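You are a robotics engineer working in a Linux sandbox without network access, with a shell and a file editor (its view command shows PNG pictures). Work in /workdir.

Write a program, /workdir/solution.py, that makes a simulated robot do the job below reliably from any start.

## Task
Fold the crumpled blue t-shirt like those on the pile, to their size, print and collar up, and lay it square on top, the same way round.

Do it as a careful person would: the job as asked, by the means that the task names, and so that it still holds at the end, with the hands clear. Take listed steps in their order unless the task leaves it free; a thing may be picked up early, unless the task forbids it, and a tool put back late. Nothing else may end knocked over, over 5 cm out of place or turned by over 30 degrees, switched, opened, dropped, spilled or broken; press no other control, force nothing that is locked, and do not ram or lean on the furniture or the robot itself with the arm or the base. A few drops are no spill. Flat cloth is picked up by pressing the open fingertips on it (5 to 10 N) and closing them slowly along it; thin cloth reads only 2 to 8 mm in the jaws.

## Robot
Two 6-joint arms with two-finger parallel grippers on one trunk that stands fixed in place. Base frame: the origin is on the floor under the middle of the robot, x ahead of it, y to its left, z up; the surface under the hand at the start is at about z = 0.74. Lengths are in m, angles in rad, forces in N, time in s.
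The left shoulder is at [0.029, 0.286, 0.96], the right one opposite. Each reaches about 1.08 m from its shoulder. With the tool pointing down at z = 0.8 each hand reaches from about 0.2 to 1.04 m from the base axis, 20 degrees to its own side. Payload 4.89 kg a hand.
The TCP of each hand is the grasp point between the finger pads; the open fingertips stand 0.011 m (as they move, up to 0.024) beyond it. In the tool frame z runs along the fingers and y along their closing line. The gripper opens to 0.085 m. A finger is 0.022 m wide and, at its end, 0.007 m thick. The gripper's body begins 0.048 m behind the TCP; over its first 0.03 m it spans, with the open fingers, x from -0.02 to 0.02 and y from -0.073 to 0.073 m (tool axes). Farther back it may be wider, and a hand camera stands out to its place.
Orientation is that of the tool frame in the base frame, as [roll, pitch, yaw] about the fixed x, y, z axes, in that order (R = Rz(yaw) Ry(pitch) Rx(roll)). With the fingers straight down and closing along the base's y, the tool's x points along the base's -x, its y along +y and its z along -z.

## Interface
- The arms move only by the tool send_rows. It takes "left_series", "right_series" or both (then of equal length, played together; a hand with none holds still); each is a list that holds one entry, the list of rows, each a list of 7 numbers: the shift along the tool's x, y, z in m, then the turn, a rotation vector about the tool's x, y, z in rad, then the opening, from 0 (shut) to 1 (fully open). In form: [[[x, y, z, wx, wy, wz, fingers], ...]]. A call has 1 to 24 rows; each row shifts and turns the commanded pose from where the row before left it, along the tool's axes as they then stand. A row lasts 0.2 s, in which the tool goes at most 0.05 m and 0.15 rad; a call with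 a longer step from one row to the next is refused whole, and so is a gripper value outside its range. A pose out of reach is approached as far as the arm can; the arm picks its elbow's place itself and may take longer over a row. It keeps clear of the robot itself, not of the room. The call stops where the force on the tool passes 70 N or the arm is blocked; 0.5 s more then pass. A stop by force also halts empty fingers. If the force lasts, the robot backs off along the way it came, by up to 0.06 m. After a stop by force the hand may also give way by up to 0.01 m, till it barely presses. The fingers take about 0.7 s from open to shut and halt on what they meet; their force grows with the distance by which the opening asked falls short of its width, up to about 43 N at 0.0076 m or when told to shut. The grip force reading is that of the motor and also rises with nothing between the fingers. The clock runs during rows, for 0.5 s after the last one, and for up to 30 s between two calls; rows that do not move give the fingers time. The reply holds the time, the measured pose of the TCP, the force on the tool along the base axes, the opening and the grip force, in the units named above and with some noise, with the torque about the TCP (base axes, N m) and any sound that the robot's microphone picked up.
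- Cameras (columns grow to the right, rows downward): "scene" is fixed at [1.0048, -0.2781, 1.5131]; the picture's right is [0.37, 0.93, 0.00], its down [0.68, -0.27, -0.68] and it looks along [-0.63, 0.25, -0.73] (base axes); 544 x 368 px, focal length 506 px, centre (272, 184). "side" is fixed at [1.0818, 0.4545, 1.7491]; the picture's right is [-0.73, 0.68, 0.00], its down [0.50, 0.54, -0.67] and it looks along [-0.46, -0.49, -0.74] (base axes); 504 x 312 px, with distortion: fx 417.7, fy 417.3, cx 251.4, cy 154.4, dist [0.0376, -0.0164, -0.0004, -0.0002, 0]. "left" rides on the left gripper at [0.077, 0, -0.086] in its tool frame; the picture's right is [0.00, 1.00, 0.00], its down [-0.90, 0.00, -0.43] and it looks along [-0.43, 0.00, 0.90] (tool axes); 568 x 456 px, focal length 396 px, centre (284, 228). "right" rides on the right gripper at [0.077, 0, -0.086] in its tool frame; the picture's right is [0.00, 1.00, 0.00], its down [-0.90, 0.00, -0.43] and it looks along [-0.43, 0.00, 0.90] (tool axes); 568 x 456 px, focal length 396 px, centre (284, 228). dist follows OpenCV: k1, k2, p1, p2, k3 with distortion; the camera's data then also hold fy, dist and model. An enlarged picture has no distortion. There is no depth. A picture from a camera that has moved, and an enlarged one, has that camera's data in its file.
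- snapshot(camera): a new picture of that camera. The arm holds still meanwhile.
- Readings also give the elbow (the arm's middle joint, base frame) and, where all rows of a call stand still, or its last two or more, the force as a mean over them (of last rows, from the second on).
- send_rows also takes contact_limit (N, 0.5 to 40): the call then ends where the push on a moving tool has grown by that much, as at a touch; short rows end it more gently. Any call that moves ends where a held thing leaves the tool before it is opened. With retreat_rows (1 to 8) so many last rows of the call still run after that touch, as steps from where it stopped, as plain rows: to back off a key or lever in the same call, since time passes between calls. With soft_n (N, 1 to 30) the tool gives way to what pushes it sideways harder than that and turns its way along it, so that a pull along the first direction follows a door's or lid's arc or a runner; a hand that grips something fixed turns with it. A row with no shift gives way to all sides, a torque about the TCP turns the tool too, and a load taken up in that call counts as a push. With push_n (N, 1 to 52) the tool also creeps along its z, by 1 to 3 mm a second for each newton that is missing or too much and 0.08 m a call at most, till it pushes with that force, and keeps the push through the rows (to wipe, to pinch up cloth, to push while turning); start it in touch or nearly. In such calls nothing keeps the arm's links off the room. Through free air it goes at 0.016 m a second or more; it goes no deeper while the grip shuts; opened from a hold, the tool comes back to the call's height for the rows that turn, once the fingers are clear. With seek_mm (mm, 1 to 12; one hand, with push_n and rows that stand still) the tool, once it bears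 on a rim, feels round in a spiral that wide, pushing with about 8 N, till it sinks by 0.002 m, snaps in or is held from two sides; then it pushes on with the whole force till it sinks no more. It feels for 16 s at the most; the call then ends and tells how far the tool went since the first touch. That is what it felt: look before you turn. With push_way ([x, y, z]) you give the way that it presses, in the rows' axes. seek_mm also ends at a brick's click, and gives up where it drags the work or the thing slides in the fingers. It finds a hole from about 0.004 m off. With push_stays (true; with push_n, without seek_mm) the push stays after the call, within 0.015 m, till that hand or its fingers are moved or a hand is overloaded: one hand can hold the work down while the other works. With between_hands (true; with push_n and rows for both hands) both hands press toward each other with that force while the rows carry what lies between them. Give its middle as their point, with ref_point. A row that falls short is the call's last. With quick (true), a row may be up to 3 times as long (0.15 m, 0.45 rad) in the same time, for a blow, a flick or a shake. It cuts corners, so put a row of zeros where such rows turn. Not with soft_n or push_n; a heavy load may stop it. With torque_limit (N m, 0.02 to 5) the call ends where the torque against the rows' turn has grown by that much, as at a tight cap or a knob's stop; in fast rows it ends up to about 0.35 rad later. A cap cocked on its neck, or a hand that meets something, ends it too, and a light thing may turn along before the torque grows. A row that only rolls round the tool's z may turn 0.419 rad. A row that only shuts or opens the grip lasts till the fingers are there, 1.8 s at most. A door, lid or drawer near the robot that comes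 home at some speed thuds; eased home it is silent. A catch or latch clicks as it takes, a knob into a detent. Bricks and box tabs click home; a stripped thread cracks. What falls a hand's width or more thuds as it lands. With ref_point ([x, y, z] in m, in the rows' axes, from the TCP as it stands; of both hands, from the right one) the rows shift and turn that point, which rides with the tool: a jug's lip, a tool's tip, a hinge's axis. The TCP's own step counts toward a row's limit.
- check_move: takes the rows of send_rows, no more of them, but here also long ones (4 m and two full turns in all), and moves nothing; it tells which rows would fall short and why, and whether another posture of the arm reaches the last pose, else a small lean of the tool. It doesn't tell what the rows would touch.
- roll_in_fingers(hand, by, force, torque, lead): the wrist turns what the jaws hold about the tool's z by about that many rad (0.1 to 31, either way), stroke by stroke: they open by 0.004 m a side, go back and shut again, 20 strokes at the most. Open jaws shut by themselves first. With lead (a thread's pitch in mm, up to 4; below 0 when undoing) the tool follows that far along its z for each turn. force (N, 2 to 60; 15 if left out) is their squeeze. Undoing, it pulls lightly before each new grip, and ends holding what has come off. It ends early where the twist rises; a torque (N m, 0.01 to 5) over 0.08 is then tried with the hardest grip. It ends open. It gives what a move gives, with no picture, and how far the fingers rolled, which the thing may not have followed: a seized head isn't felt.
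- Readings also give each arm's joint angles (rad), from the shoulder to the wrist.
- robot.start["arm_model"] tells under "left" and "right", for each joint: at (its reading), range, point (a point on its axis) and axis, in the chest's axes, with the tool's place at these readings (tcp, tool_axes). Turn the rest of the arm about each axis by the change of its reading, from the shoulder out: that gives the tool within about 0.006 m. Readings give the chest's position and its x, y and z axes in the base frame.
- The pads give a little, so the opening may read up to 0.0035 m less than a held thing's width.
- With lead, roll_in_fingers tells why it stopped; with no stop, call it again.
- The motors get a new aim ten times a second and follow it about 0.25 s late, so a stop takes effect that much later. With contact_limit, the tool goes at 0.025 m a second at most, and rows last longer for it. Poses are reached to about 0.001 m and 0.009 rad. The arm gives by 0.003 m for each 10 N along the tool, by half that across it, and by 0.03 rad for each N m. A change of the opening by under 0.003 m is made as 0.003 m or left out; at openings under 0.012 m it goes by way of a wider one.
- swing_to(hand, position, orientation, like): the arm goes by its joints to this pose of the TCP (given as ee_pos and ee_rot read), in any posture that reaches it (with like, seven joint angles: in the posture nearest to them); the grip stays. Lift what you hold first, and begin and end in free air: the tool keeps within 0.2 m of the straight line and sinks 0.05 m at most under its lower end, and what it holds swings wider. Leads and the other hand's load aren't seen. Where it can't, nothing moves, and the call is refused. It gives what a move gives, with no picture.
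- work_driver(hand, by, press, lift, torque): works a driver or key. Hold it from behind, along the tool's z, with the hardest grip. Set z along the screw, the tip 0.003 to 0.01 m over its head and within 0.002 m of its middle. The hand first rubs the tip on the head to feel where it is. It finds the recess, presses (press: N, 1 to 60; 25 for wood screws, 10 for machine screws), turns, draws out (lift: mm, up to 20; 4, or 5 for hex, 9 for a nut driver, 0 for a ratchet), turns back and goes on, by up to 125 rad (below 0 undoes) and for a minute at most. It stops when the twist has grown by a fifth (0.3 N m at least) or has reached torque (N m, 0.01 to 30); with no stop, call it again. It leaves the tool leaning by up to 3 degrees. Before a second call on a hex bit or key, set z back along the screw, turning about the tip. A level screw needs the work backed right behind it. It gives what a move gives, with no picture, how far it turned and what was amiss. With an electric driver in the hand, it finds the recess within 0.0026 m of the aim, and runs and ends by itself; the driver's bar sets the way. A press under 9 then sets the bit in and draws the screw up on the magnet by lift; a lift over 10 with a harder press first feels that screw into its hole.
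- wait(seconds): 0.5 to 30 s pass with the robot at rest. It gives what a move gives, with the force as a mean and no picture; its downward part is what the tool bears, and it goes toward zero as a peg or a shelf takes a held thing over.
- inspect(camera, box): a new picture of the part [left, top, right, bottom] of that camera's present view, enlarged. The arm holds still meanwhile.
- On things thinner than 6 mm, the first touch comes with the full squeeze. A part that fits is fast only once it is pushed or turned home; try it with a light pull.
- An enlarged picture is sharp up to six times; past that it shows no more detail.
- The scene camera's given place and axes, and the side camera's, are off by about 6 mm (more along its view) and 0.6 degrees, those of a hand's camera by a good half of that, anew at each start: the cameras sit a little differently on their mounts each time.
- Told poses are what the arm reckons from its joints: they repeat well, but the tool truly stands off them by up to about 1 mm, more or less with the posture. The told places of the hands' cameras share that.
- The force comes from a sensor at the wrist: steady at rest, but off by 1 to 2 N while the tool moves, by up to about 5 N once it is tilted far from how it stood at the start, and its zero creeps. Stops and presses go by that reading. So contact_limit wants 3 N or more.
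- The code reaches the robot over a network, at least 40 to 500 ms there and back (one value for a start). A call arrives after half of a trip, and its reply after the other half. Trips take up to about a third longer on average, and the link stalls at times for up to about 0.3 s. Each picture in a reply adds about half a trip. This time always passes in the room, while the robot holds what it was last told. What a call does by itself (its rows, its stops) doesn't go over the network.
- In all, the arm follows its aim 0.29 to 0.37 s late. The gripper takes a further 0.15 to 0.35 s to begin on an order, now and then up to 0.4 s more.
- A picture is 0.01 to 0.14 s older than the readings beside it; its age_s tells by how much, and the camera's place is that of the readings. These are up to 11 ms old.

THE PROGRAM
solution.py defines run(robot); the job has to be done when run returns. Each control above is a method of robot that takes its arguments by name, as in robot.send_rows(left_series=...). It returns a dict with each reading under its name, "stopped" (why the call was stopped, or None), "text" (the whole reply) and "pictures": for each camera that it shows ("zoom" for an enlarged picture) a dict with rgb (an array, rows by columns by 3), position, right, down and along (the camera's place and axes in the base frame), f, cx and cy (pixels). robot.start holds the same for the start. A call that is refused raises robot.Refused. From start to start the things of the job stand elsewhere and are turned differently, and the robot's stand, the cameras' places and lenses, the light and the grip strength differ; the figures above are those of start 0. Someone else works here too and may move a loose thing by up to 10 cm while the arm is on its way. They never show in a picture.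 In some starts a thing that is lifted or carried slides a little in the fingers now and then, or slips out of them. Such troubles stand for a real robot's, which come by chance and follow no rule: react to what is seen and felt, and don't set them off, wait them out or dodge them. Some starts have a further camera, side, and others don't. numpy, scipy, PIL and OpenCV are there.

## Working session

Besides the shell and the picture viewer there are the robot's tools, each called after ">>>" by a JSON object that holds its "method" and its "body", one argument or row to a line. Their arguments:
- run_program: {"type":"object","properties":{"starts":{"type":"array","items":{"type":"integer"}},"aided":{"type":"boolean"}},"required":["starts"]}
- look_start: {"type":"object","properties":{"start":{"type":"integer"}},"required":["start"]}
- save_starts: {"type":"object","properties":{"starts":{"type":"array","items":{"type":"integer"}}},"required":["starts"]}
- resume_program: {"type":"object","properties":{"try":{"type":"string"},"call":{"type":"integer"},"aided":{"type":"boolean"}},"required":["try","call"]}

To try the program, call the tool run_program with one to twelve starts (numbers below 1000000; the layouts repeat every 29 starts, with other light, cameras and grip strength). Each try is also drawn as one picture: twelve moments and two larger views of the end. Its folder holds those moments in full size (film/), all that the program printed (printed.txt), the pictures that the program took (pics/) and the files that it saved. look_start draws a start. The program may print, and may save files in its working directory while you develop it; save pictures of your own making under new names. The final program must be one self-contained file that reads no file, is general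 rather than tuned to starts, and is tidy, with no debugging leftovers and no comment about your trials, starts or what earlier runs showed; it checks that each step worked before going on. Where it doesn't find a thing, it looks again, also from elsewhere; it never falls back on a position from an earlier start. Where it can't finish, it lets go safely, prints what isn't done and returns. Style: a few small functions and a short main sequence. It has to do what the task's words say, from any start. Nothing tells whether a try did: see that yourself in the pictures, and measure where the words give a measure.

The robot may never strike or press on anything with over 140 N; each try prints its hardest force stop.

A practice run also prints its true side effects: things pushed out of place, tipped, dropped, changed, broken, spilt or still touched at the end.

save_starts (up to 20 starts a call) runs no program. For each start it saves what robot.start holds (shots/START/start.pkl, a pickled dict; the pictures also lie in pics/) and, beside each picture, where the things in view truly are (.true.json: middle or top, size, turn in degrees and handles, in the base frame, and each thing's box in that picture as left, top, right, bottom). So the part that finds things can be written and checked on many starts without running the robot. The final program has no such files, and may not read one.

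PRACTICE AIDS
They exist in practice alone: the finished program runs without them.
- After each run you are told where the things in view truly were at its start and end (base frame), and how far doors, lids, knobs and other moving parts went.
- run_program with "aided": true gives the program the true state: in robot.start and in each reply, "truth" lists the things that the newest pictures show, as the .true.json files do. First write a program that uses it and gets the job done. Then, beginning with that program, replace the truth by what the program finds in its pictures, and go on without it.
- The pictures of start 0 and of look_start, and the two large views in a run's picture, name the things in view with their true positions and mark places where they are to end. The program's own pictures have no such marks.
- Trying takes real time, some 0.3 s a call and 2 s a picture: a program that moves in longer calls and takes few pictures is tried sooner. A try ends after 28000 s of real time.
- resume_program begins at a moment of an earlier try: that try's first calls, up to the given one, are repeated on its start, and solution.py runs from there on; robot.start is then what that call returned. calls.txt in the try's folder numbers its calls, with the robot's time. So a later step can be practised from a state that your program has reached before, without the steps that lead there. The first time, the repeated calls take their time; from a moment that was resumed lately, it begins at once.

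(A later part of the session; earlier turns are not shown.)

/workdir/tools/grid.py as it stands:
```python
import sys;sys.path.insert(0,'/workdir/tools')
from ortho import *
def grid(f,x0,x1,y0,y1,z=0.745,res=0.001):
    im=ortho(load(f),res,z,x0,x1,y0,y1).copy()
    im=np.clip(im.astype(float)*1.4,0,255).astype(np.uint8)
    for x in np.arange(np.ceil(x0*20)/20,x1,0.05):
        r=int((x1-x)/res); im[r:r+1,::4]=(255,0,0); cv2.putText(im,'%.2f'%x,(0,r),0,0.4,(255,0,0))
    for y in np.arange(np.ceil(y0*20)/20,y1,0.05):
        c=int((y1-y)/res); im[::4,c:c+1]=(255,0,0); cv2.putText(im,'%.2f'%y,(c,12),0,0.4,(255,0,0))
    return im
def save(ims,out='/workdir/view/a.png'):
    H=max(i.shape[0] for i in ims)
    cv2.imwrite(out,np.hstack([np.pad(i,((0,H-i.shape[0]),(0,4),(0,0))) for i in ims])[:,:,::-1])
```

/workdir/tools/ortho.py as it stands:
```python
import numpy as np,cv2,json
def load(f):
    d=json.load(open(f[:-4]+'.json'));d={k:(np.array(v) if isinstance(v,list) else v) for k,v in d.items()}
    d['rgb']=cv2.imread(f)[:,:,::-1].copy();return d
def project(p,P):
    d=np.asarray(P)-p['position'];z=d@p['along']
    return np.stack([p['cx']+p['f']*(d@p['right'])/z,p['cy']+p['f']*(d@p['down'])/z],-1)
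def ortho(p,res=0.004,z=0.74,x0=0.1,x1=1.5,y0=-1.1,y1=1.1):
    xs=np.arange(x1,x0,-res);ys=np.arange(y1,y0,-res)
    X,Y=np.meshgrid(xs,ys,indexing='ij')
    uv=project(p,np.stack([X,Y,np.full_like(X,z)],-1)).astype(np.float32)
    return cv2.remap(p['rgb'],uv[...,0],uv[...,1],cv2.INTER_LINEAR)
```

>>> {"method": "run_program", "body": {
  "starts": [4,5,7,8,10,11,12,13,15,16,18,20],
  "aided": true
}}

```text
start 4: the program ran to its end; ended at 3 s after 3 calls; force stops 0; side effects: none; picture: runs/015_start4/film.png
truly, at the start (base frame, m): blue t-shirt middle [0.645, -0.037, 0.766], its own corners (two of the hem, then the upper outer ends) [[0.585, -0.035, 0.746], [0.629, -0.004, 0.742], [0.64, -0.072, 0.741], [0.704, 0.096, 0.747]], the middle of its top edge [0.697, -0.019, 0.742], 20% lying open; folded blue t-shirt middle [0.675, -0.423, 0.771], turned -106.0 degrees; folded blue t-shirt middle [0.671, -0.432, 0.75], turned -109.0 degrees
truly, at the end (base frame, m): blue t-shirt middle [0.645, -0.037, 0.766], its own corners (two of the hem, then the upper outer ends) [[0.585, -0.035, 0.746], [0.629, -0.004, 0.742], [0.64, -0.072, 0.741], [0.704, 0.096, 0.747]], the middle of its top edge [0.697, -0.019, 0.742], 20% lying open

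start 5: the program ran to its end; ended at 4 s after 3 calls; force stops 0; side effects: none; picture: runs/015_start5/film.png
truly, at the start (base frame, m): blue t-shirt middle [0.635, 0.08, 0.766], its own corners (two of the hem, then the upper outer ends) [[0.575, 0.071, 0.746], [0.613, 0.11, 0.742], [0.636, 0.045, 0.741], [0.67, 0.222, 0.747]], the middle of its top edge [0.683, 0.107, 0.742], 21% lying open; folded blue t-shirt middle [0.733, -0.302, 0.771], turned -120.0 degrees; folded blue t-shirt middle [0.728, -0.303, 0.75], turned -122.0 degrees
truly, at the end (base frame, m): blue t-shirt middle [0.635, 0.08, 0.766], its own corners (two of the hem, then the upper outer ends) [[0.575, 0.071, 0.746], [0.613, 0.11, 0.742], [0.636, 0.045, 0.741], [0.67, 0.222, 0.747]], the middle of its top edge [0.683, 0.107, 0.742], 21% lying open

start 7: the program ran to its end; ended at 3 s after 3 calls; force stops 0; side effects: none; picture: runs/015_start7/film.png
truly, at the start (base frame, m): blue t-shirt middle [0.572, 0.018, 0.766], its own corners (two of the hem, then the upper outer ends) [[0.52, -0.011, 0.746], [0.542, 0.038, 0.742], [0.585, -0.015, 0.741], [0.557, 0.163, 0.747]], the middle of its top edge [0.609, 0.06, 0.742], 21% lying open; folded blue t-shirt middle [0.695, -0.347, 0.771], turned -61.0 degrees; folded blue t-shirt middle [0.698, -0.355, 0.75], turned -63.0 degrees
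truly, at the end (base frame, m): blue t-shirt middle [0.572, 0.018, 0.766], its own corners (two of the hem, then the upper outer ends) [[0.52, -0.011, 0.746], [0.542, 0.038, 0.742], [0.585, -0.015, 0.741], [0.557, 0.163, 0.747]], the middle of its top edge [0.609, 0.06, 0.742], 21% lying open

start 8: the program ran to its end; ended at 2 s after 3 calls; force stops 0; side effects: none; picture: runs/015_start8/film.png
truly, at the start (base frame, m): blue t-shirt middle [0.711, 0.141, 0.766], its own corners (two of the hem, then the upper outer ends) [[0.659, 0.111, 0.746], [0.679, 0.161, 0.742], [0.725, 0.109, 0.741], [0.69, 0.285, 0.747]], the middle of its top edge [0.745, 0.184, 0.742], 20% lying open; folded blue t-shirt middle [0.733, -0.336, 0.771], turned -114.0 degrees; folded blue t-shirt middle [0.728, -0.338, 0.75], turned -117.0 degrees
truly, at the end (base frame, m): blue t-shirt middle [0.711, 0.141, 0.766], its own corners (two of the hem, then the upper outer ends) [[0.659, 0.111, 0.746], [0.679, 0.161, 0.742], [0.725, 0.109, 0.741], [0.69, 0.285, 0.747]], the middle of its top edge [0.745, 0.184, 0.742], 20% lying open

start 10: the program ran to its end; ended at 4 s after 3 calls; force stops 0; side effects: none; picture: runs/015_start10/film.png
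truly, at the start (base frame, m): blue t-shirt middle [0.573, 0.104, 0.766], its own corners (two of the hem, then the upper outer ends) [[0.514, 0.098, 0.746], [0.553, 0.135, 0.742], [0.573, 0.069, 0.741], [0.614, 0.244, 0.747]], the middle of its top edge [0.623, 0.129, 0.742], 21% lying open; folded blue t-shirt middle [0.675, -0.277, 0.771], turned -60.0 degrees; folded blue t-shirt middle [0.677, -0.285, 0.75], turned -63.0 degrees
truly, at the end (base frame, m): blue t-shirt middle [0.573, 0.104, 0.766], its own corners (two of the hem, then the upper outer ends) [[0.514, 0.098, 0.746], [0.553, 0.135, 0.742], [0.573, 0.069, 0.741], [0.614, 0.244, 0.747]], the middle of its top edge [0.623, 0.129, 0.742], 21% lying open

start 11: the program ran to its end; ended at 3 s after 3 calls; force stops 0; side effects: none; picture: runs/015_start11/film.png
truly, at the start (base frame, m): blue t-shirt middle [0.621, -0.065, 0.766], its own corners (two of the hem, then the upper outer ends) [[0.562, -0.066, 0.746], [0.604, -0.032, 0.742], [0.618, -0.1, 0.741], [0.674, 0.071, 0.747]], the middle of its top edge [0.673, -0.045, 0.742], 20% lying open; folded blue t-shirt middle [0.665, -0.344, 0.771], turned -101.0 degrees; folded blue t-shirt middle [0.662, -0.358, 0.75], turned -103.0 degrees
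truly, at the end (base frame, m): blue t-shirt middle [0.621, -0.065, 0.766], its own corners (two of the hem, then the upper outer ends) [[0.562, -0.066, 0.746], [0.604, -0.032, 0.742], [0.618, -0.1, 0.741], [0.674, 0.071, 0.747]], the middle of its top edge [0.673, -0.045, 0.742], 20% lying open

start 12: the program ran to its end; ended at 3 s after 3 calls; force stops 0; side effects: none; picture: runs/015_start12/film.png
truly, at the start (base frame, m): blue t-shirt middle [0.528, 0.049, 0.766], its own corners (two of the hem, then the upper outer ends) [[0.47, 0.035, 0.746], [0.504, 0.077, 0.742], [0.533, 0.015, 0.741], [0.55, 0.194, 0.747]], the middle of its top edge [0.574, 0.081, 0.742], 20% lying open; folded blue t-shirt middle [0.544, -0.306, 0.771], turned -78.0 degrees; folded blue t-shirt middle [0.546, -0.307, 0.75], turned -81.0 degrees
truly, at the end (base frame, m): blue t-shirt middle [0.528, 0.049, 0.766], its own corners (two of the hem, then the upper outer ends) [[0.47, 0.035, 0.746], [0.504, 0.077, 0.742], [0.533, 0.015, 0.741], [0.55, 0.194, 0.747]], the middle of its top edge [0.574, 0.081, 0.742], 20% lying open

start 13: the program ran to its end; ended at 4 s after 3 calls; force stops 0; side effects: none; picture: runs/015_start13/film.png
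truly, at the start (base frame, m): blue t-shirt middle [0.546, 0.04, 0.766], its own corners (two of the hem, then the upper outer ends) [[0.5, 0.001, 0.746], [0.511, 0.054, 0.742], [0.565, 0.011, 0.741], [0.501, 0.179, 0.747]], the middle of its top edge [0.573, 0.088, 0.742], 20% lying open; folded blue t-shirt middle [0.548, -0.422, 0.771], turned -107.0 degrees; folded blue t-shirt middle [0.544, -0.43, 0.75], turned -110.0 degrees
truly, at the end (base frame, m): blue t-shirt middle [0.546, 0.04, 0.766], its own corners (two of the hem, then the upper outer ends) [[0.5, 0.001, 0.746], [0.511, 0.054, 0.742], [0.565, 0.011, 0.741], [0.501, 0.179, 0.747]], the middle of its top edge [0.573, 0.088, 0.742], 20% lying open

start 15: the program ran to its end; ended at 3 s after 3 calls; force stops 0; side effects: none; picture: runs/015_start15/film.png
truly, at the start (base frame, m): blue t-shirt middle [0.556, 0.119, 0.766], its own corners (two of the hem, then the upper outer ends) [[0.5, 0.098, 0.746], [0.529, 0.144, 0.742], [0.564, 0.085, 0.741], [0.562, 0.265, 0.747]], the middle of its top edge [0.598, 0.155, 0.742], 21% lying open; folded blue t-shirt middle [0.557, -0.24, 0.771], turned -117.0 degrees; folded blue t-shirt middle [0.551, -0.242, 0.75], turned -120.0 degrees
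truly, at the end (base frame, m): blue t-shirt middle [0.556, 0.119, 0.766], its own corners (two of the hem, then the upper outer ends) [[0.5, 0.098, 0.746], [0.529, 0.144, 0.742], [0.564, 0.085, 0.741], [0.562, 0.265, 0.747]], the middle of its top edge [0.598, 0.155, 0.742], 21% lying open

start 16: the program ran to its end; ended at 3 s after 3 calls; force stops 0; side effects: none; picture: runs/015_start16/film.png
truly, at the start (base frame, m): blue t-shirt middle [0.464, -0.023, 0.766], its own corners (two of the hem, then the upper outer ends) [[0.415, -0.056, 0.746], [0.431, -0.005, 0.742], [0.48, -0.054, 0.741], [0.434, 0.12, 0.747]], the middle of its top edge [0.496, 0.023, 0.742], 20% lying open; folded blue t-shirt middle [0.53, -0.34, 0.771], turned -92.0 degrees; folded blue t-shirt middle [0.527, -0.351, 0.75], turned -95.0 degrees
truly, at the end (base frame, m): blue t-shirt middle [0.464, -0.023, 0.766], its own corners (two of the hem, then the upper outer ends) [[0.415, -0.056, 0.746], [0.431, -0.005, 0.742], [0.48, -0.054, 0.741], [0.434, 0.12, 0.747]], the middle of its top edge [0.496, 0.023, 0.742], 20% lying open

start 18: the program ran to its end; ended at 2 s after 3 calls; force stops 0; side effects: none; picture: runs/015_start18/film.png
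truly, at the start (base frame, m): blue t-shirt middle [0.661, -0.042, 0.766], its own corners (two of the hem, then the upper outer ends) [[0.604, -0.057, 0.746], [0.637, -0.014, 0.742], [0.666, -0.076, 0.741], [0.681, 0.103, 0.747]], the middle of its top edge [0.707, -0.009, 0.742], 20% lying open; folded blue t-shirt middle [0.61, -0.28, 0.771], turned -96.0 degrees; folded blue t-shirt middle [0.607, -0.293, 0.75], turned -99.0 degrees
truly, at the end (base frame, m): blue t-shirt middle [0.661, -0.042, 0.766], its own corners (two of the hem, then the upper outer ends) [[0.604, -0.057, 0.746], [0.637, -0.014, 0.742], [0.666, -0.076, 0.741], [0.681, 0.103, 0.747]], the middle of its top edge [0.707, -0.009, 0.742], 20% lying open

start 20: the program ran to its end; ended at 4 s after 3 calls; force stops 0; side effects: none; picture: runs/015_start20/film.png
truly, at the start (base frame, m): blue t-shirt middle [0.637, 0.047, 0.766], its own corners (two of the hem, then the upper outer ends) [[0.578, 0.04, 0.746], [0.616, 0.078, 0.742], [0.637, 0.012, 0.741], [0.677, 0.188, 0.747]], the middle of its top edge [0.687, 0.073, 0.742], 20% lying open; folded blue t-shirt middle [0.657, -0.275, 0.771], turned -91.0 degrees; folded blue t-shirt middle [0.655, -0.285, 0.75], turned -94.0 degrees
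truly, at the end (base frame, m): blue t-shirt middle [0.637, 0.047, 0.766], its own corners (two of the hem, then the upper outer ends) [[0.578, 0.04, 0.746], [0.616, 0.078, 0.742], [0.637, 0.012, 0.741], [0.677, 0.188, 0.747]], the middle of its top edge [0.687, 0.073, 0.742], 20% lying open
```

>>> {"method": "run_program", "body": {
  "starts": [23,24,26,28,0],
  "aided": true
}}

```text
start 23: the program ran to its end; ended at 3 s after 3 calls; force stops 0; side effects: none; picture: runs/016_start23/film.png
truly, at the start (base frame, m): blue t-shirt middle [0.631, -0.016, 0.766], its own corners (two of the hem, then the upper outer ends) [[0.571, -0.018, 0.746], [0.612, 0.016, 0.742], [0.628, -0.051, 0.741], [0.681, 0.121, 0.747]], the middle of its top edge [0.682, 0.006, 0.742], 20% lying open; folded blue t-shirt middle [0.739, -0.418, 0.771], turned -79.0 degrees; folded blue t-shirt middle [0.741, -0.42, 0.75], turned -81.0 degrees
truly, at the end (base frame, m): blue t-shirt middle [0.631, -0.016, 0.766], its own corners (two of the hem, then the upper outer ends) [[0.571, -0.018, 0.746], [0.612, 0.016, 0.742], [0.628, -0.051, 0.741], [0.681, 0.121, 0.747]], the middle of its top edge [0.682, 0.006, 0.742], 20% lying open

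start 24: the program ran to its end; ended at 4 s after 3 calls; force stops 0; side effects: none; picture: runs/016_start24/film.png
truly, at the start (base frame, m): blue t-shirt middle [0.534, -0.08, 0.766], its own corners (two of the hem, then the upper outer ends) [[0.483, -0.111, 0.746], [0.502, -0.061, 0.742], [0.548, -0.112, 0.741], [0.511, 0.064, 0.747]], the middle of its top edge [0.568, -0.036, 0.742], 20% lying open; folded blue t-shirt middle [0.6, -0.321, 0.771], turned -92.0 degrees; folded blue t-shirt middle [0.598, -0.331, 0.75], turned -94.0 degrees
truly, at the end (base frame, m): blue t-shirt middle [0.534, -0.08, 0.766], its own corners (two of the hem, then the upper outer ends) [[0.483, -0.111, 0.746], [0.502, -0.061, 0.742], [0.548, -0.112, 0.741], [0.511, 0.064, 0.747]], the middle of its top edge [0.568, -0.036, 0.742], 20% lying open

start 26: the program ran to its end; ended at 3 s after 3 calls; force stops 0; side effects: none; picture: runs/016_start26/film.png
truly, at the start (base frame, m): blue t-shirt middle [0.778, -0.068, 0.766], its own corners (two of the hem, then the upper outer ends) [[0.719, -0.074, 0.746], [0.758, -0.037, 0.742], [0.777, -0.103, 0.741], [0.82, 0.072, 0.747]], the middle of its top edge [0.828, -0.043, 0.742], 20% lying open; folded blue t-shirt middle [0.728, -0.422, 0.771], turned -107.0 degrees; folded blue t-shirt middle [0.724, -0.43, 0.75], turned -110.0 degrees
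truly, at the end (base frame, m): blue t-shirt middle [0.778, -0.068, 0.766], its own corners (two of the hem, then the upper outer ends) [[0.719, -0.074, 0.746], [0.758, -0.037, 0.742], [0.777, -0.103, 0.741], [0.82, 0.072, 0.747]], the middle of its top edge [0.828, -0.043, 0.742], 20% lying open

start 28: the program ran to its end; ended at 3 s after 3 calls; force stops 0; side effects: none; picture: runs/016_start28/film.png
truly, at the start (base frame, m): blue t-shirt middle [0.52, 0.145, 0.766], its own corners (two of the hem, then the upper outer ends) [[0.461, 0.14, 0.746], [0.5, 0.176, 0.742], [0.519, 0.11, 0.741], [0.563, 0.284, 0.747]], the middle of its top edge [0.57, 0.169, 0.742], 20% lying open; folded blue t-shirt middle [0.617, -0.209, 0.771], turned -79.0 degrees; folded blue t-shirt middle [0.619, -0.211, 0.75], turned -82.0 degrees
truly, at the end (base frame, m): blue t-shirt middle [0.52, 0.145, 0.766], its own corners (two of the hem, then the upper outer ends) [[0.461, 0.14, 0.746], [0.5, 0.176, 0.742], [0.519, 0.11, 0.741], [0.563, 0.284, 0.747]], the middle of its top edge [0.57, 0.169, 0.742], 20% lying open

start 0: the program ran to its end; ended at 3 s after 3 calls; force stops 0; side effects: none; picture: runs/016_start0/film.png
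truly, at the start (base frame, m): blue t-shirt middle [0.599, -0.056, 0.766], its own corners (two of the hem, then the upper outer ends) [[0.547, -0.086, 0.746], [0.567, -0.036, 0.742], [0.613, -0.088, 0.741], [0.579, 0.088, 0.747]], the middle of its top edge [0.634, -0.013, 0.742], 20% lying open; folded blue t-shirt middle [0.606, -0.32, 0.771], turned -93.0 degrees; folded blue t-shirt middle [0.603, -0.331, 0.75], turned -96.0 degrees
truly, at the end (base frame, m): blue t-shirt middle [0.599, -0.056, 0.766], its own corners (two of the hem, then the upper outer ends) [[0.547, -0.086, 0.746], [0.567, -0.036, 0.742], [0.613, -0.088, 0.741], [0.579, 0.088, 0.747]], the middle of its top edge [0.634, -0.013, 0.742], 20% lying open
```

```bash
cd /workdir; cat > tools/tables.py <<'E'
import sys,glob,pickle,json;sys.path.insert(0,'tools')
from ortho import *
res=0.004
X,Y=np.meshgrid(np.arange(0.1,1.4,res),np.arange(-1.1,1.1,res),indexing='ij')
out={}
for s in range(29):
    d=glob.glob(f'runs/01[56]_start{s}') or glob.glob(f'runs/005_start{s}')
    m=np.zeros(X.shape,bool)
    for f in sorted(glob.glob(d[0]+'/pics/*.png')):
        if '000_' in f: continue
        p=load(f);a=cv2.GaussianBlur(p['rgb'].astype(np.float32),(0,0),1)+4
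        w=np.log(a[...,0]/a[...,2]); lit=a.max(2)>50
        ref=np.percentile(w[lit],85)
        t=((abs(w-ref)<0.11)&lit).astype(np.uint8)
        t=cv2.morphologyEx(t,cv2.MORPH_OPEN,np.ones((9,9)))
        n,l,st,_=cv2.connectedComponentsWithStats(t);t=(l==1+st[1:,4].argmax()).astype(np.uint8)
        uv=project(p,np.stack([X,Y,0.74+0*X],-1)).astype(np.float32)
        m|=cv2.remap(t,uv[...,0],uv[...,1],0)>0
    pts=np.c_[X[m],Y[m]].astype(np.float32)
    r=cv2.minAreaRect(pts);box=cv2.boxPoints(r)
    th=[]
    for f in sorted(glob.glob(f'shots/{s}/pics/*.true.json')): th+=json.load(open(f))['things']
    P=sorted([t for t in th if 'size' in t],key=lambda t:-t['centre'][2])[0]
    out[s]=dict(box=box,pile=P['centre'][:2],yaw=np.radians(P['yaw']+90),heap=[t for t in th if 'own_corners' in t][0]['centre'][:2])
    print(s,'x %.2f %.2f y %.2f %.2f'%(pts[:,0].min(),pts[:,0].max(),pts[:,1].min(),pts[:,1].max()),np.round(r[1],2),round(r[2]),P['centre'][:2],P['yaw']+90)
pickle.dump(out,open('tools/tables.pkl','wb'))
E
python tools/tables.py
```

```text
0 x 0.41 1.11 y -0.74 0.65 [1.4 0.7] 90 [0.606, -0.32] -3.0
1 x 0.50 1.21 y -0.67 0.75 [0.71 1.42] 1 [0.811, -0.243] -14.0
2 x 0.20 0.92 y -0.65 0.75 [0.72 1.4 ] 0 [0.537, -0.308] 3.0
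3 x 0.35 1.06 y -0.50 0.90 [0.71 1.4 ] 0 [0.678, -0.175] 26.0
4 x 0.41 1.12 y -0.75 0.66 [1.41 0.71] 90 [0.675, -0.423] -16.0
5 x 0.46 1.17 y -0.70 0.70 [0.71 1.4 ] 0 [0.733, -0.302] -30.0
6 x 0.50 1.21 y -0.75 0.66 [0.7  1.41] 0 [0.839, -0.382] -24.0
7 x 0.41 1.11 y -0.74 0.65 [1.4 0.7] 90 [0.695, -0.347] 29.0
8 x 0.50 1.20 y -0.65 0.75 [0.7 1.4] 0 [0.733, -0.336] -24.0
9 x 0.45 1.16 y -0.90 0.50 [1.41 0.71] 90 [0.725, -0.483] 28.0
10 x 0.36 1.07 y -0.60 0.81 [0.72 1.4 ] 0 [0.675, -0.277] 30.0
11 x 0.41 1.12 y -0.75 0.65 [0.7 1.4] 0 [0.665, -0.344] -11.0
12 x 0.30 1.02 y -0.66 0.74 [1.4  0.72] 90 [0.544, -0.306] 12.0
13 x 0.30 1.01 y -0.76 0.65 [0.7  1.41] 1 [0.548, -0.422] -17.0
14 x 0.40 1.12 y -0.46 0.96 [0.72 1.41] 0 [0.67, -0.111] 19.0
15 x 0.30 1.00 y -0.65 0.75 [1.4 0.7] 90 [0.557, -0.24] -27.0
16 x 0.24 0.92 y -0.75 0.66 [1.4  0.67] 90 [0.53, -0.34] -2.0
17 x 0.21 0.92 y -0.86 0.56 [1.42 0.71] 90 [0.443, -0.481] 27.0
18 x 0.40 1.10 y -0.75 0.65 [1.4 0.7] 90 [0.61, -0.28] -6.0
19 x 0.31 1.02 y -0.95 0.46 [0.71 1.41] 0 [0.587, -0.627] -11.0
20 x 0.41 1.11 y -0.75 0.65 [0.7 1.4] 0 [0.657, -0.275] -1.0
21 x 0.26 0.96 y -0.80 0.61 [1.4 0.7] 90 [0.443, -0.344] 1.0
22 x 0.23 1.40 y -0.70 0.79 [1.45 0.83] 45 [0.616, -0.104] -33.0
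23 x 0.46 1.16 y -0.80 0.63 [1.43 0.7 ] 90 [0.739, -0.418] 11.0
24 x 0.30 1.02 y -0.76 0.64 [0.71 1.4 ] 0 [0.6, -0.321] -2.0
25 x 0.21 0.92 y -0.76 0.65 [1.41 0.71] 90 [0.43, -0.389] 10.0
26 x 0.50 1.19 y -0.75 0.66 [1.41 0.69] 90 [0.728, -0.422] -17.0
27 x 0.35 1.06 y -1.00 0.40 [1.4  0.71] 90 [0.685, -0.603] 20.0
28 x 0.31 1.02 y -0.66 0.75 [0.71 1.41] 0 [0.617, -0.209] 11.0
```

```bash
cd /workdir; cat > tools/plan.py <<'E'
import pickle,numpy as np,cv2
T=pickle.load(open('tools/tables.pkl','rb'))
T[22]['box']=np.array([[0.18,-0.15],[0.18+0.99,-0.15+0.99],[0.18+0.99+0.495,-0.15+0.495],[0.18+0.495,-0.15-0.495]],np.float32)
B={'L':np.array([0.06,0.42]),'R':np.array([0.06,-0.42])}
half=[(-0.23,0.06),(-0.19,0.15),(-0.13,0.26),(-0.045,0.215),(-0.05,0.172),(0.08,0.172),(0.23,0.172)]
out=np.array(half+[(a,-b) for a,b in half]+[(-0.23,0),(0.23,0),(0,0)])
for s,t in T.items():
    x,y,th=[g.ravel() for g in np.meshgrid(np.arange(0.4,1.1,0.01),np.arange(-0.5,0.7,0.01),np.radians(np.arange(-180,180,10)),indexing='ij')]
    u=np.c_[np.cos(th),np.sin(th)];v=np.c_[-u[:,1],u[:,0]];c=np.c_[x,y]
    P=lambda a,b:c+a*u+b*v
    ok=np.ones(len(x),bool);box=t['box'];ctr=box.mean(0)
    pu=np.array([np.cos(t['yaw']),np.sin(t['yaw'])]);pv=np.array([-pu[1],pu[0]])
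    for a,b in out:
        p=P(a,b)
        for i in range(4):
            e=box[(i+1)%4]-box[i];n=np.array([-e[1],e[0]])/np.linalg.norm(e);n*=np.sign((ctr-box[i])@n)
            ok&=(p-box[i])@n>0.025
        d=p-t['pile'];ok&=np.hypot(np.maximum(abs(d@pu)-0.122,0),np.maximum(abs(d@pv)-0.11,0))>0.045
    c,u,v,th=c[ok],u[ok],v[ok],th[ok]
    rho=lambda h,p:np.linalg.norm(P(*p)-B[h],axis=1)
    def pair(a,b):
        f=lambda h,ps:np.max([rho(h,p) for p in ps],0)
        return np.minimum(np.maximum(f('L',a),f('R',b)),np.maximum(f('R',a),f('L',b)))
    cost=np.max([pair([(0.21,k*0.155),(0.21,k*0.06)],[(-0.11,k*0.235),(-0.11,-k*0.02)]) for k in(1,-1)]+[pair([(0.21,0.085),(-0.2,0.085)],[(0.21,-0.085),(-0.2,-0.085)])],0)
    r=[]
    for sel in (abs(th)<0.01,abs(th)<np.radians(46),abs(th)<np.radians(91),abs(th)>3.13,abs(th)>np.radians(134),abs(th)>np.radians(89)):
        i=np.where(sel,cost,9).argmin(); r.append('%.2f@%4d(%.2f,%5.2f)'%(cost[i],round(np.degrees(th[i])),*c[i]))
    print('%2d'%s,' '.join(r))
E
python tools/plan.py
```

```text
 0 0.94@   0(0.67, 0.12) 0.92@ -20(0.67, 0.03) 0.90@ -90(0.70, 0.09) 0.90@-180(0.67, 0.05) 0.90@-180(0.67, 0.05) 0.90@-180(0.67, 0.05)
 1 1.04@   0(0.76, 0.16) 1.01@ -10(0.76, 0.12) 1.01@ -80(0.80, 0.15) 1.03@-180(0.76, 0.16) 1.03@-180(0.76, 0.16) 1.01@ -90(0.80, 0.15)
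 2 0.77@   0(0.46, 0.06) 0.77@   0(0.46, 0.06) 0.77@   0(0.46, 0.06) 0.75@-180(0.46, 0.11) 0.75@-180(0.46, 0.11) 0.75@-180(0.46, 0.11)
 3 0.94@   0(0.61, 0.18) 0.94@   0(0.61, 0.18) 0.94@   0(0.61, 0.18) 0.98@-180(0.61, 0.29) 0.98@-180(0.61, 0.29) 0.97@ -90(0.64, 0.21)
 4 0.90@   0(0.67, 0.00) 0.90@   0(0.67, 0.00) 0.90@   0(0.67, 0.00) 0.88@-180(0.67, 0.00) 0.88@-180(0.67, 0.00) 0.88@-180(0.67, 0.00)
 5 0.98@   0(0.72, 0.12) 0.96@ -10(0.72, 0.08) 0.95@ -90(0.75, 0.11) 0.95@-180(0.72, 0.08) 0.95@-180(0.72, 0.08) 0.95@ -90(0.75, 0.11)
 6 0.98@   0(0.76, 0.00) 0.98@   0(0.76, 0.00) 0.98@   0(0.76, 0.00) 0.97@-180(0.76, 0.03) 0.97@-180(0.76, 0.03) 0.97@-180(0.76, 0.03)
 7 0.91@   0(0.67, 0.03) 0.90@ -10(0.67, 0.04) 0.90@ -10(0.67, 0.04) 0.91@-180(0.67, 0.07) 0.91@-180(0.67, 0.07) 0.90@ -90(0.70, 0.09)
 8 1.02@   0(0.76, 0.12) 0.99@ -10(0.77, 0.06) 0.98@ -90(0.79, 0.12) 0.97@-180(0.76, 0.03) 0.97@-180(0.76, 0.03) 0.97@-180(0.76, 0.03)
 9 0.94@   0(0.72, 0.00) 0.94@  10(0.72,-0.06) 0.94@  10(0.72,-0.06) 0.92@-180(0.72, 0.00) 0.92@-180(0.72, 0.00) 0.92@-180(0.72, 0.00)
10 0.89@   0(0.62, 0.09) 0.89@   0(0.62, 0.09) 0.89@   0(0.62, 0.09) 0.92@-180(0.62, 0.18) 0.92@ 170(0.64, 0.21) 0.90@ -90(0.65, 0.12)
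11 0.94@   0(0.67, 0.09) 0.91@ -10(0.68, 0.05) 0.90@ -90(0.70, 0.09) 0.90@-180(0.67, 0.05) 0.90@-180(0.67, 0.05) 0.90@-180(0.67, 0.05)
12 0.84@   0(0.56, 0.09) 0.84@   0(0.56, 0.09) 0.84@ -80(0.61, 0.11) 0.82@-180(0.56, 0.09) 0.82@-180(0.56, 0.09) 0.82@-180(0.56, 0.09)
13 0.80@   0(0.56, 0.01) 0.80@   0(0.56, 0.01) 0.80@   0(0.56, 0.01) 0.78@-180(0.56, 0.00) 0.78@-180(0.56, 0.00) 0.78@-180(0.56, 0.00)
14 1.05@   0(0.66, 0.27) 1.05@   0(0.66, 0.27) 1.05@   0(0.66, 0.27) 1.02@-180(0.67, 0.29) 1.02@-180(0.67, 0.29) 1.02@-180(0.67, 0.29)
15 0.92@   0(0.57, 0.17) 0.92@   0(0.57, 0.17) 0.89@ -90(0.59, 0.15) 0.84@-180(0.56, 0.13) 0.84@-180(0.56, 0.13) 0.84@-180(0.56, 0.13)
16 0.79@   0(0.50, 0.06) 0.79@   0(0.50, 0.06) 0.79@   0(0.50, 0.06) 0.76@-180(0.50, 0.08) 0.76@-180(0.50, 0.08) 0.76@-180(0.50, 0.08)
17 0.72@   0(0.47, 0.00) 0.72@   0(0.47, 0.00) 0.72@   0(0.47, 0.00) 0.70@-180(0.47, 0.00) 0.70@-180(0.47, 0.00) 0.70@-180(0.47, 0.00)
18 0.94@   0(0.66, 0.15) 0.94@   0(0.66, 0.15) 0.92@ -90(0.69, 0.12) 0.91@-180(0.66, 0.09) 0.91@-180(0.66, 0.09) 0.91@-180(0.66, 0.09)
19 0.80@   0(0.57, 0.00) 0.80@   0(0.57, 0.00) 0.80@   0(0.57, 0.00) 0.79@-180(0.57, 0.00) 0.79@-180(0.57, 0.00) 0.79@-180(0.57, 0.00)
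20 0.95@   0(0.67, 0.15) 0.94@ -10(0.67, 0.10) 0.93@ -90(0.70, 0.12) 0.94@-180(0.67, 0.14) 0.93@ 170(0.69, 0.16) 0.93@ -90(0.70, 0.12)
21 0.81@   0(0.52, 0.08) 0.81@   0(0.52, 0.08) 0.80@ -90(0.55, 0.07) 0.75@-180(0.52, 0.03) 0.75@-180(0.52, 0.03) 0.75@-180(0.52, 0.03)
22 1.20@   0(0.95, 0.14) 1.20@ -10(0.98, 0.11) 1.11@ -80(0.92, 0.10) 1.21@-180(0.96, 0.18) 1.10@ 150(0.90, 0.15) 1.10@ 150(0.90, 0.15)
23 0.94@   0(0.72, 0.00) 0.94@ -10(0.72, 0.06) 0.94@ -10(0.72, 0.06) 0.93@-180(0.72, 0.02) 0.93@-180(0.72, 0.02) 0.93@-180(0.72, 0.02)
24 0.82@   0(0.56, 0.06) 0.82@   0(0.56, 0.06) 0.82@   0(0.56, 0.06) 0.82@-180(0.56, 0.10) 0.82@-180(0.56, 0.10) 0.82@-180(0.56, 0.10)
25 0.74@   0(0.47, 0.02) 0.74@   0(0.47, 0.02) 0.74@   0(0.47, 0.02) 0.70@-180(0.47, 0.00) 0.70@-180(0.47, 0.00) 0.70@-180(0.47, 0.00)
26 0.99@   0(0.76, 0.03) 0.99@ -10(0.77, 0.06) 0.98@ -90(0.79, 0.12) 0.96@-180(0.76, 0.00) 0.96@-180(0.76, 0.00) 0.96@-180(0.76, 0.00)
27 0.84@   0(0.61, 0.00) 0.84@   0(0.61, 0.00) 0.84@   0(0.61, 0.00) 0.82@-180(0.61, 0.00) 0.82@-180(0.61, 0.00) 0.82@-180(0.61, 0.00)
28 0.92@   0(0.57, 0.17) 0.92@   0(0.57, 0.17) 0.91@ -80(0.62, 0.19) 0.91@-180(0.57, 0.23) 0.91@-180(0.57, 0.23) 0.91@-180(0.57, 0.23)
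```

```bash
cd /workdir; sed -n '/^def run/,$p' runs/008_start16/solution.py; sed -n '/^def run/,$p' runs/012_start16/solution.py; ls runs/009_start13/pics; python - <<'E'
import sys,glob;sys.path.insert(0,'tools')
from grid import *
f=sorted(glob.glob('runs/009_start13/pics/*left.png'))[-1]
save([grid('runs/008_start16/pics/060_left.png',0.33,0.92,-0.2,0.42,0.745,0.0008),grid(f,0.33,0.92,-0.3,0.35,0.745,0.0008)])
E
```

```text
def run(robot):
    robot=Spy(robot)
    robot.start=robot.wait(seconds=0.5)
    b=Bot(robot); b.snap('left')
    own=np.array(robot.truth['own_corners'])[:,:2]
    u=unit(own[0]-own[1]); dn=unit(own[0]+own[1]-own[2]-own[3])
    x0=own[2:,0].min()-0.04; m=own[:,1].mean()+0.03
    pinch(b,{'left':(own[0]-0.014*u-0.016*dn,yaw_for(dn)),'right':(own[1]+0.014*u-0.016*dn,yaw_for(dn))})
    b.snap('left'); b.snap('right')
    xs=x0+0.1
    b.go({'right':(at(b.pos('right'),0.9),),'left':(at(b.pos('left'),0.9),)},{'left':([xs,m+0.14,1.28],down(np.pi/2*np.sign(yaw_for(dn)),(0.2,0))),'right':([xs,m-0.14,1.28],down(np.pi/2*np.sign(yaw_for(dn)),(0.2,0.1)))})
    half=stretch(b,0.148,(xs,m),1.28,0.19)-0.008
    cams(b)
    two=lambda x,z,g=None,dh=0:{'left':([x,m+half+dh,z],None,g),'right':([x,m-half-dh,z],None,g)}
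    R=down(np.pi/2*np.sign(yaw_for(dn)),(0.3,0))
    b.go(two(x0+0.03,1.22),two(x0+0.12,1.06),{'left':([x0+0.42,m+half,0.81],R),'right':([x0+0.42,m-half,0.81],R)},two(x0+0.52,0.78))
    b.go({'right':(None,None,0.5),'left':(None,None,0.5)})
    b.go({'right':(at(b.pos('right')+[0.02,0,0],0.88),None,1),'left':(at(b.pos('left')+[0.02,0,0],0.88),None,1)},{'left':([x0+0.28,m,1.33],down(0,(-0.25,0))),'right':([x0+0.1,m-0.45,1.3],down())})
    b.snap('left');b.snap('right');cams(b)
def run(robot):
    robot=Spy(robot)
    robot.start=robot.wait(seconds=0.5)
    b=Bot(robot)
    RR=down(np.pi/2)
    b.go({'left':([0.45,0.4,1.1],down()),'right':([0.62,0.0,0.95],RR)})
    pinch2(b,{'right':((0.648,0.107),RR)},gap=0.06,top=0.02,push=10)
    b.snap('right')
    one=lambda x,y,z,g=None:{'right':([x,y,z],None,g)}
    b.go(one(0.70,0.105,0.88),one(0.72,0.08,1.04),speed=0.15)
    cams(b)
    b.go(one(0.65,-0.1,1.08),one(0.63,-0.34,1.08),{'right':(),'rows':2})
    cams(b)
    b.go(one(0.63,-0.34,1.02),one(0.56,-0.34,0.97),one(0.46,-0.34,0.88),one(0.425,-0.34,0.82),speed=0.12)
    cams(b)
    let_go(b,0.04,['right'])
    b.go({'right':([0.52,-0.34,1.15],down(0,(-0.25,0)),1)})
    b.snap('right');cams(b)
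046_side.json
046_side.png
048_left.json
048_left.png
053_left.json
053_left.png
054_right.json
054_right.png
062_scene.json
062_scene.png
063_side.json
063_side.png
069_left.json
069_left.png
070_right.json
070_right.png
071_scene.json
071_scene.png
072_side.json
072_side.png
```

View /workdir/view/a.png

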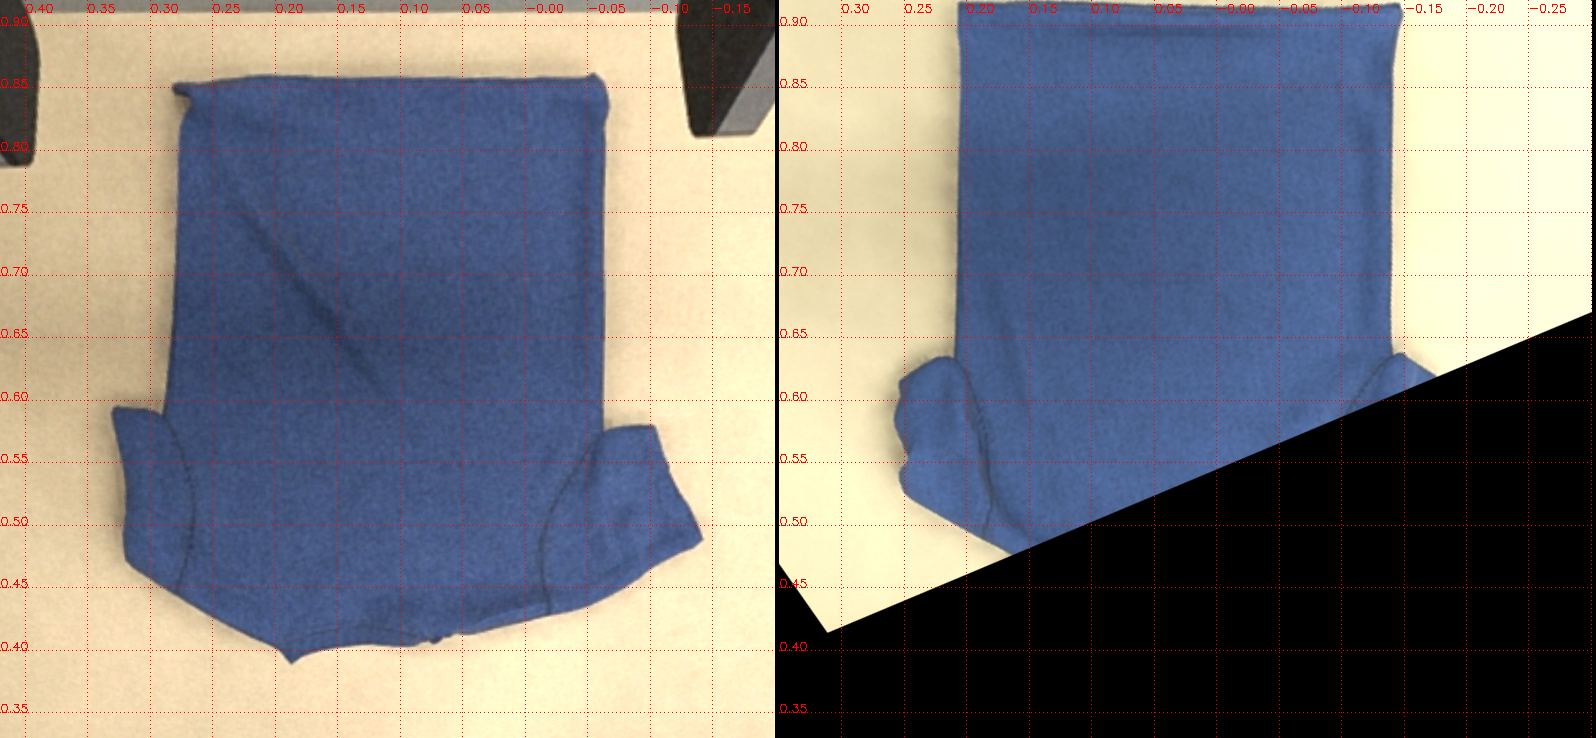

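```bash
cd /workdir; grep -l dist shots/*/pics/*left.json shots/*/pics/*right.json | wc -l; cat shots/3/pics/000_left.json; echo; python - <<'E'
import pickle,json,glob
D=pickle.load(open('shots/3/start.pkl','rb'));print(D.keys());print(D['arm_model']['right']['point'],D['arm_model']['right']['axis']);print({k:type(v) for k,v in D['pictures']['left'].items()})
print(sorted(round(json.load(open(f))['f']) for f in glob.glob('shots/*/pics/000_[lr]*t.json')))
E
grep -h "mean" -r runs/008_start16/log.txt | head -3; head -30 runs/008_start16/calls.txt
```

```text
0
{"position": [0.3623, 0.5272, 1.1466], "right": [0.0041, 1.0, -0.0002], "down": [0.9021, -0.0036, 0.4315], "along": [0.4315, -0.0019, -0.9021], "f": 396.0, "cx": 284.0, "cy": 228.0, "age_s": 0.036}
dict_keys(['stopped', 'text', 't', 'left_ee_pos', 'left_ee_rot', 'left_contact_force', 'left_ft_torque', 'left_finger_gap', 'left_grip_force', 'left_joint angles', 'left_elbow', 'right_ee_pos', 'right_ee_rot', 'right_contact_force', 'right_ft_torque', 'right_finger_gap', 'right_grip_force', 'right_joint angles', 'right_elbow', 'chest position', 'chest axes', 'pictures', 'arm_model'])
[[0.06, -0.42, 0.0], [-0.0088, -0.3004, 0.0], [-0.0088, -0.3004, 0.0], [0.1986, -0.3322, 0.3921], [0.5364, -0.138, 0.3495], [0.4731, -0.0279, 0.3495], [0.5598, 0.0221, 0.2496]] [[0.0, 0.0, 1.0], [-0.4985, 0.8669, 0.0], [0.0, 0.0, 0.0], [-0.4985, 0.8669, 0.0], [0.4985, -0.8669, 0.0], [-0.8669, -0.4985, -0.001], [0.0005, 0.0013, -1.0]]
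{'position': <class 'numpy.ndarray'>, 'right': <class 'numpy.ndarray'>, 'down': <class 'numpy.ndarray'>, 'along': <class 'numpy.ndarray'>, 'f': <class 'float'>, 'cx': <class 'float'>, 'cy': <class 'float'>, 'age_s': <class 'float'>, 'rgb': <class 'numpy.ndarray'>}
[396, 396, 396, 396, 396, 396, 396, 396, 396, 396, 396, 396, 396, 396, 396, 396, 396, 396, 396, 396, 396, 396, 396, 396, 396, 396, 396, 396, 396, 396, 396, 396, 396, 396, 396, 396, 396, 396, 396, 396, 396, 396, 396, 396, 396, 396, 396, 396, 396, 396, 396, 396, 396, 396, 396, 396, 396, 396]
1 1.3 s send_rows
2 4.4 s send_rows
3 11.6 s send_rows
4 15.8 s send_rows
5 19.6 s send_rows
6 19.6 s snapshot
7 22.9 s send_rows
8 29.9 s send_rows
9 30.0 s snapshot
10 34.1 s send_rows
11 35.4 s send_rows
12 35.5 s snapshot
13 35.5 s snapshot
14 38.4 s send_rows
15 39.9 s send_rows
16 43.1 s send_rows
17 43.2 s snapshot
18 43.2 s snapshot
19 43.3 s snapshot
20 46.4 s send_rows
21 49.9 s send_rows
22 49.9 s snapshot
23 53.6 s send_rows
24 55.5 s send_rows
25 55.5 s snapshot
26 55.6 s snapshot
27 59.1 s send_rows
28 60.7 s send_rows
29 64.1 s send_rows
30 64.2 s snapshot
```

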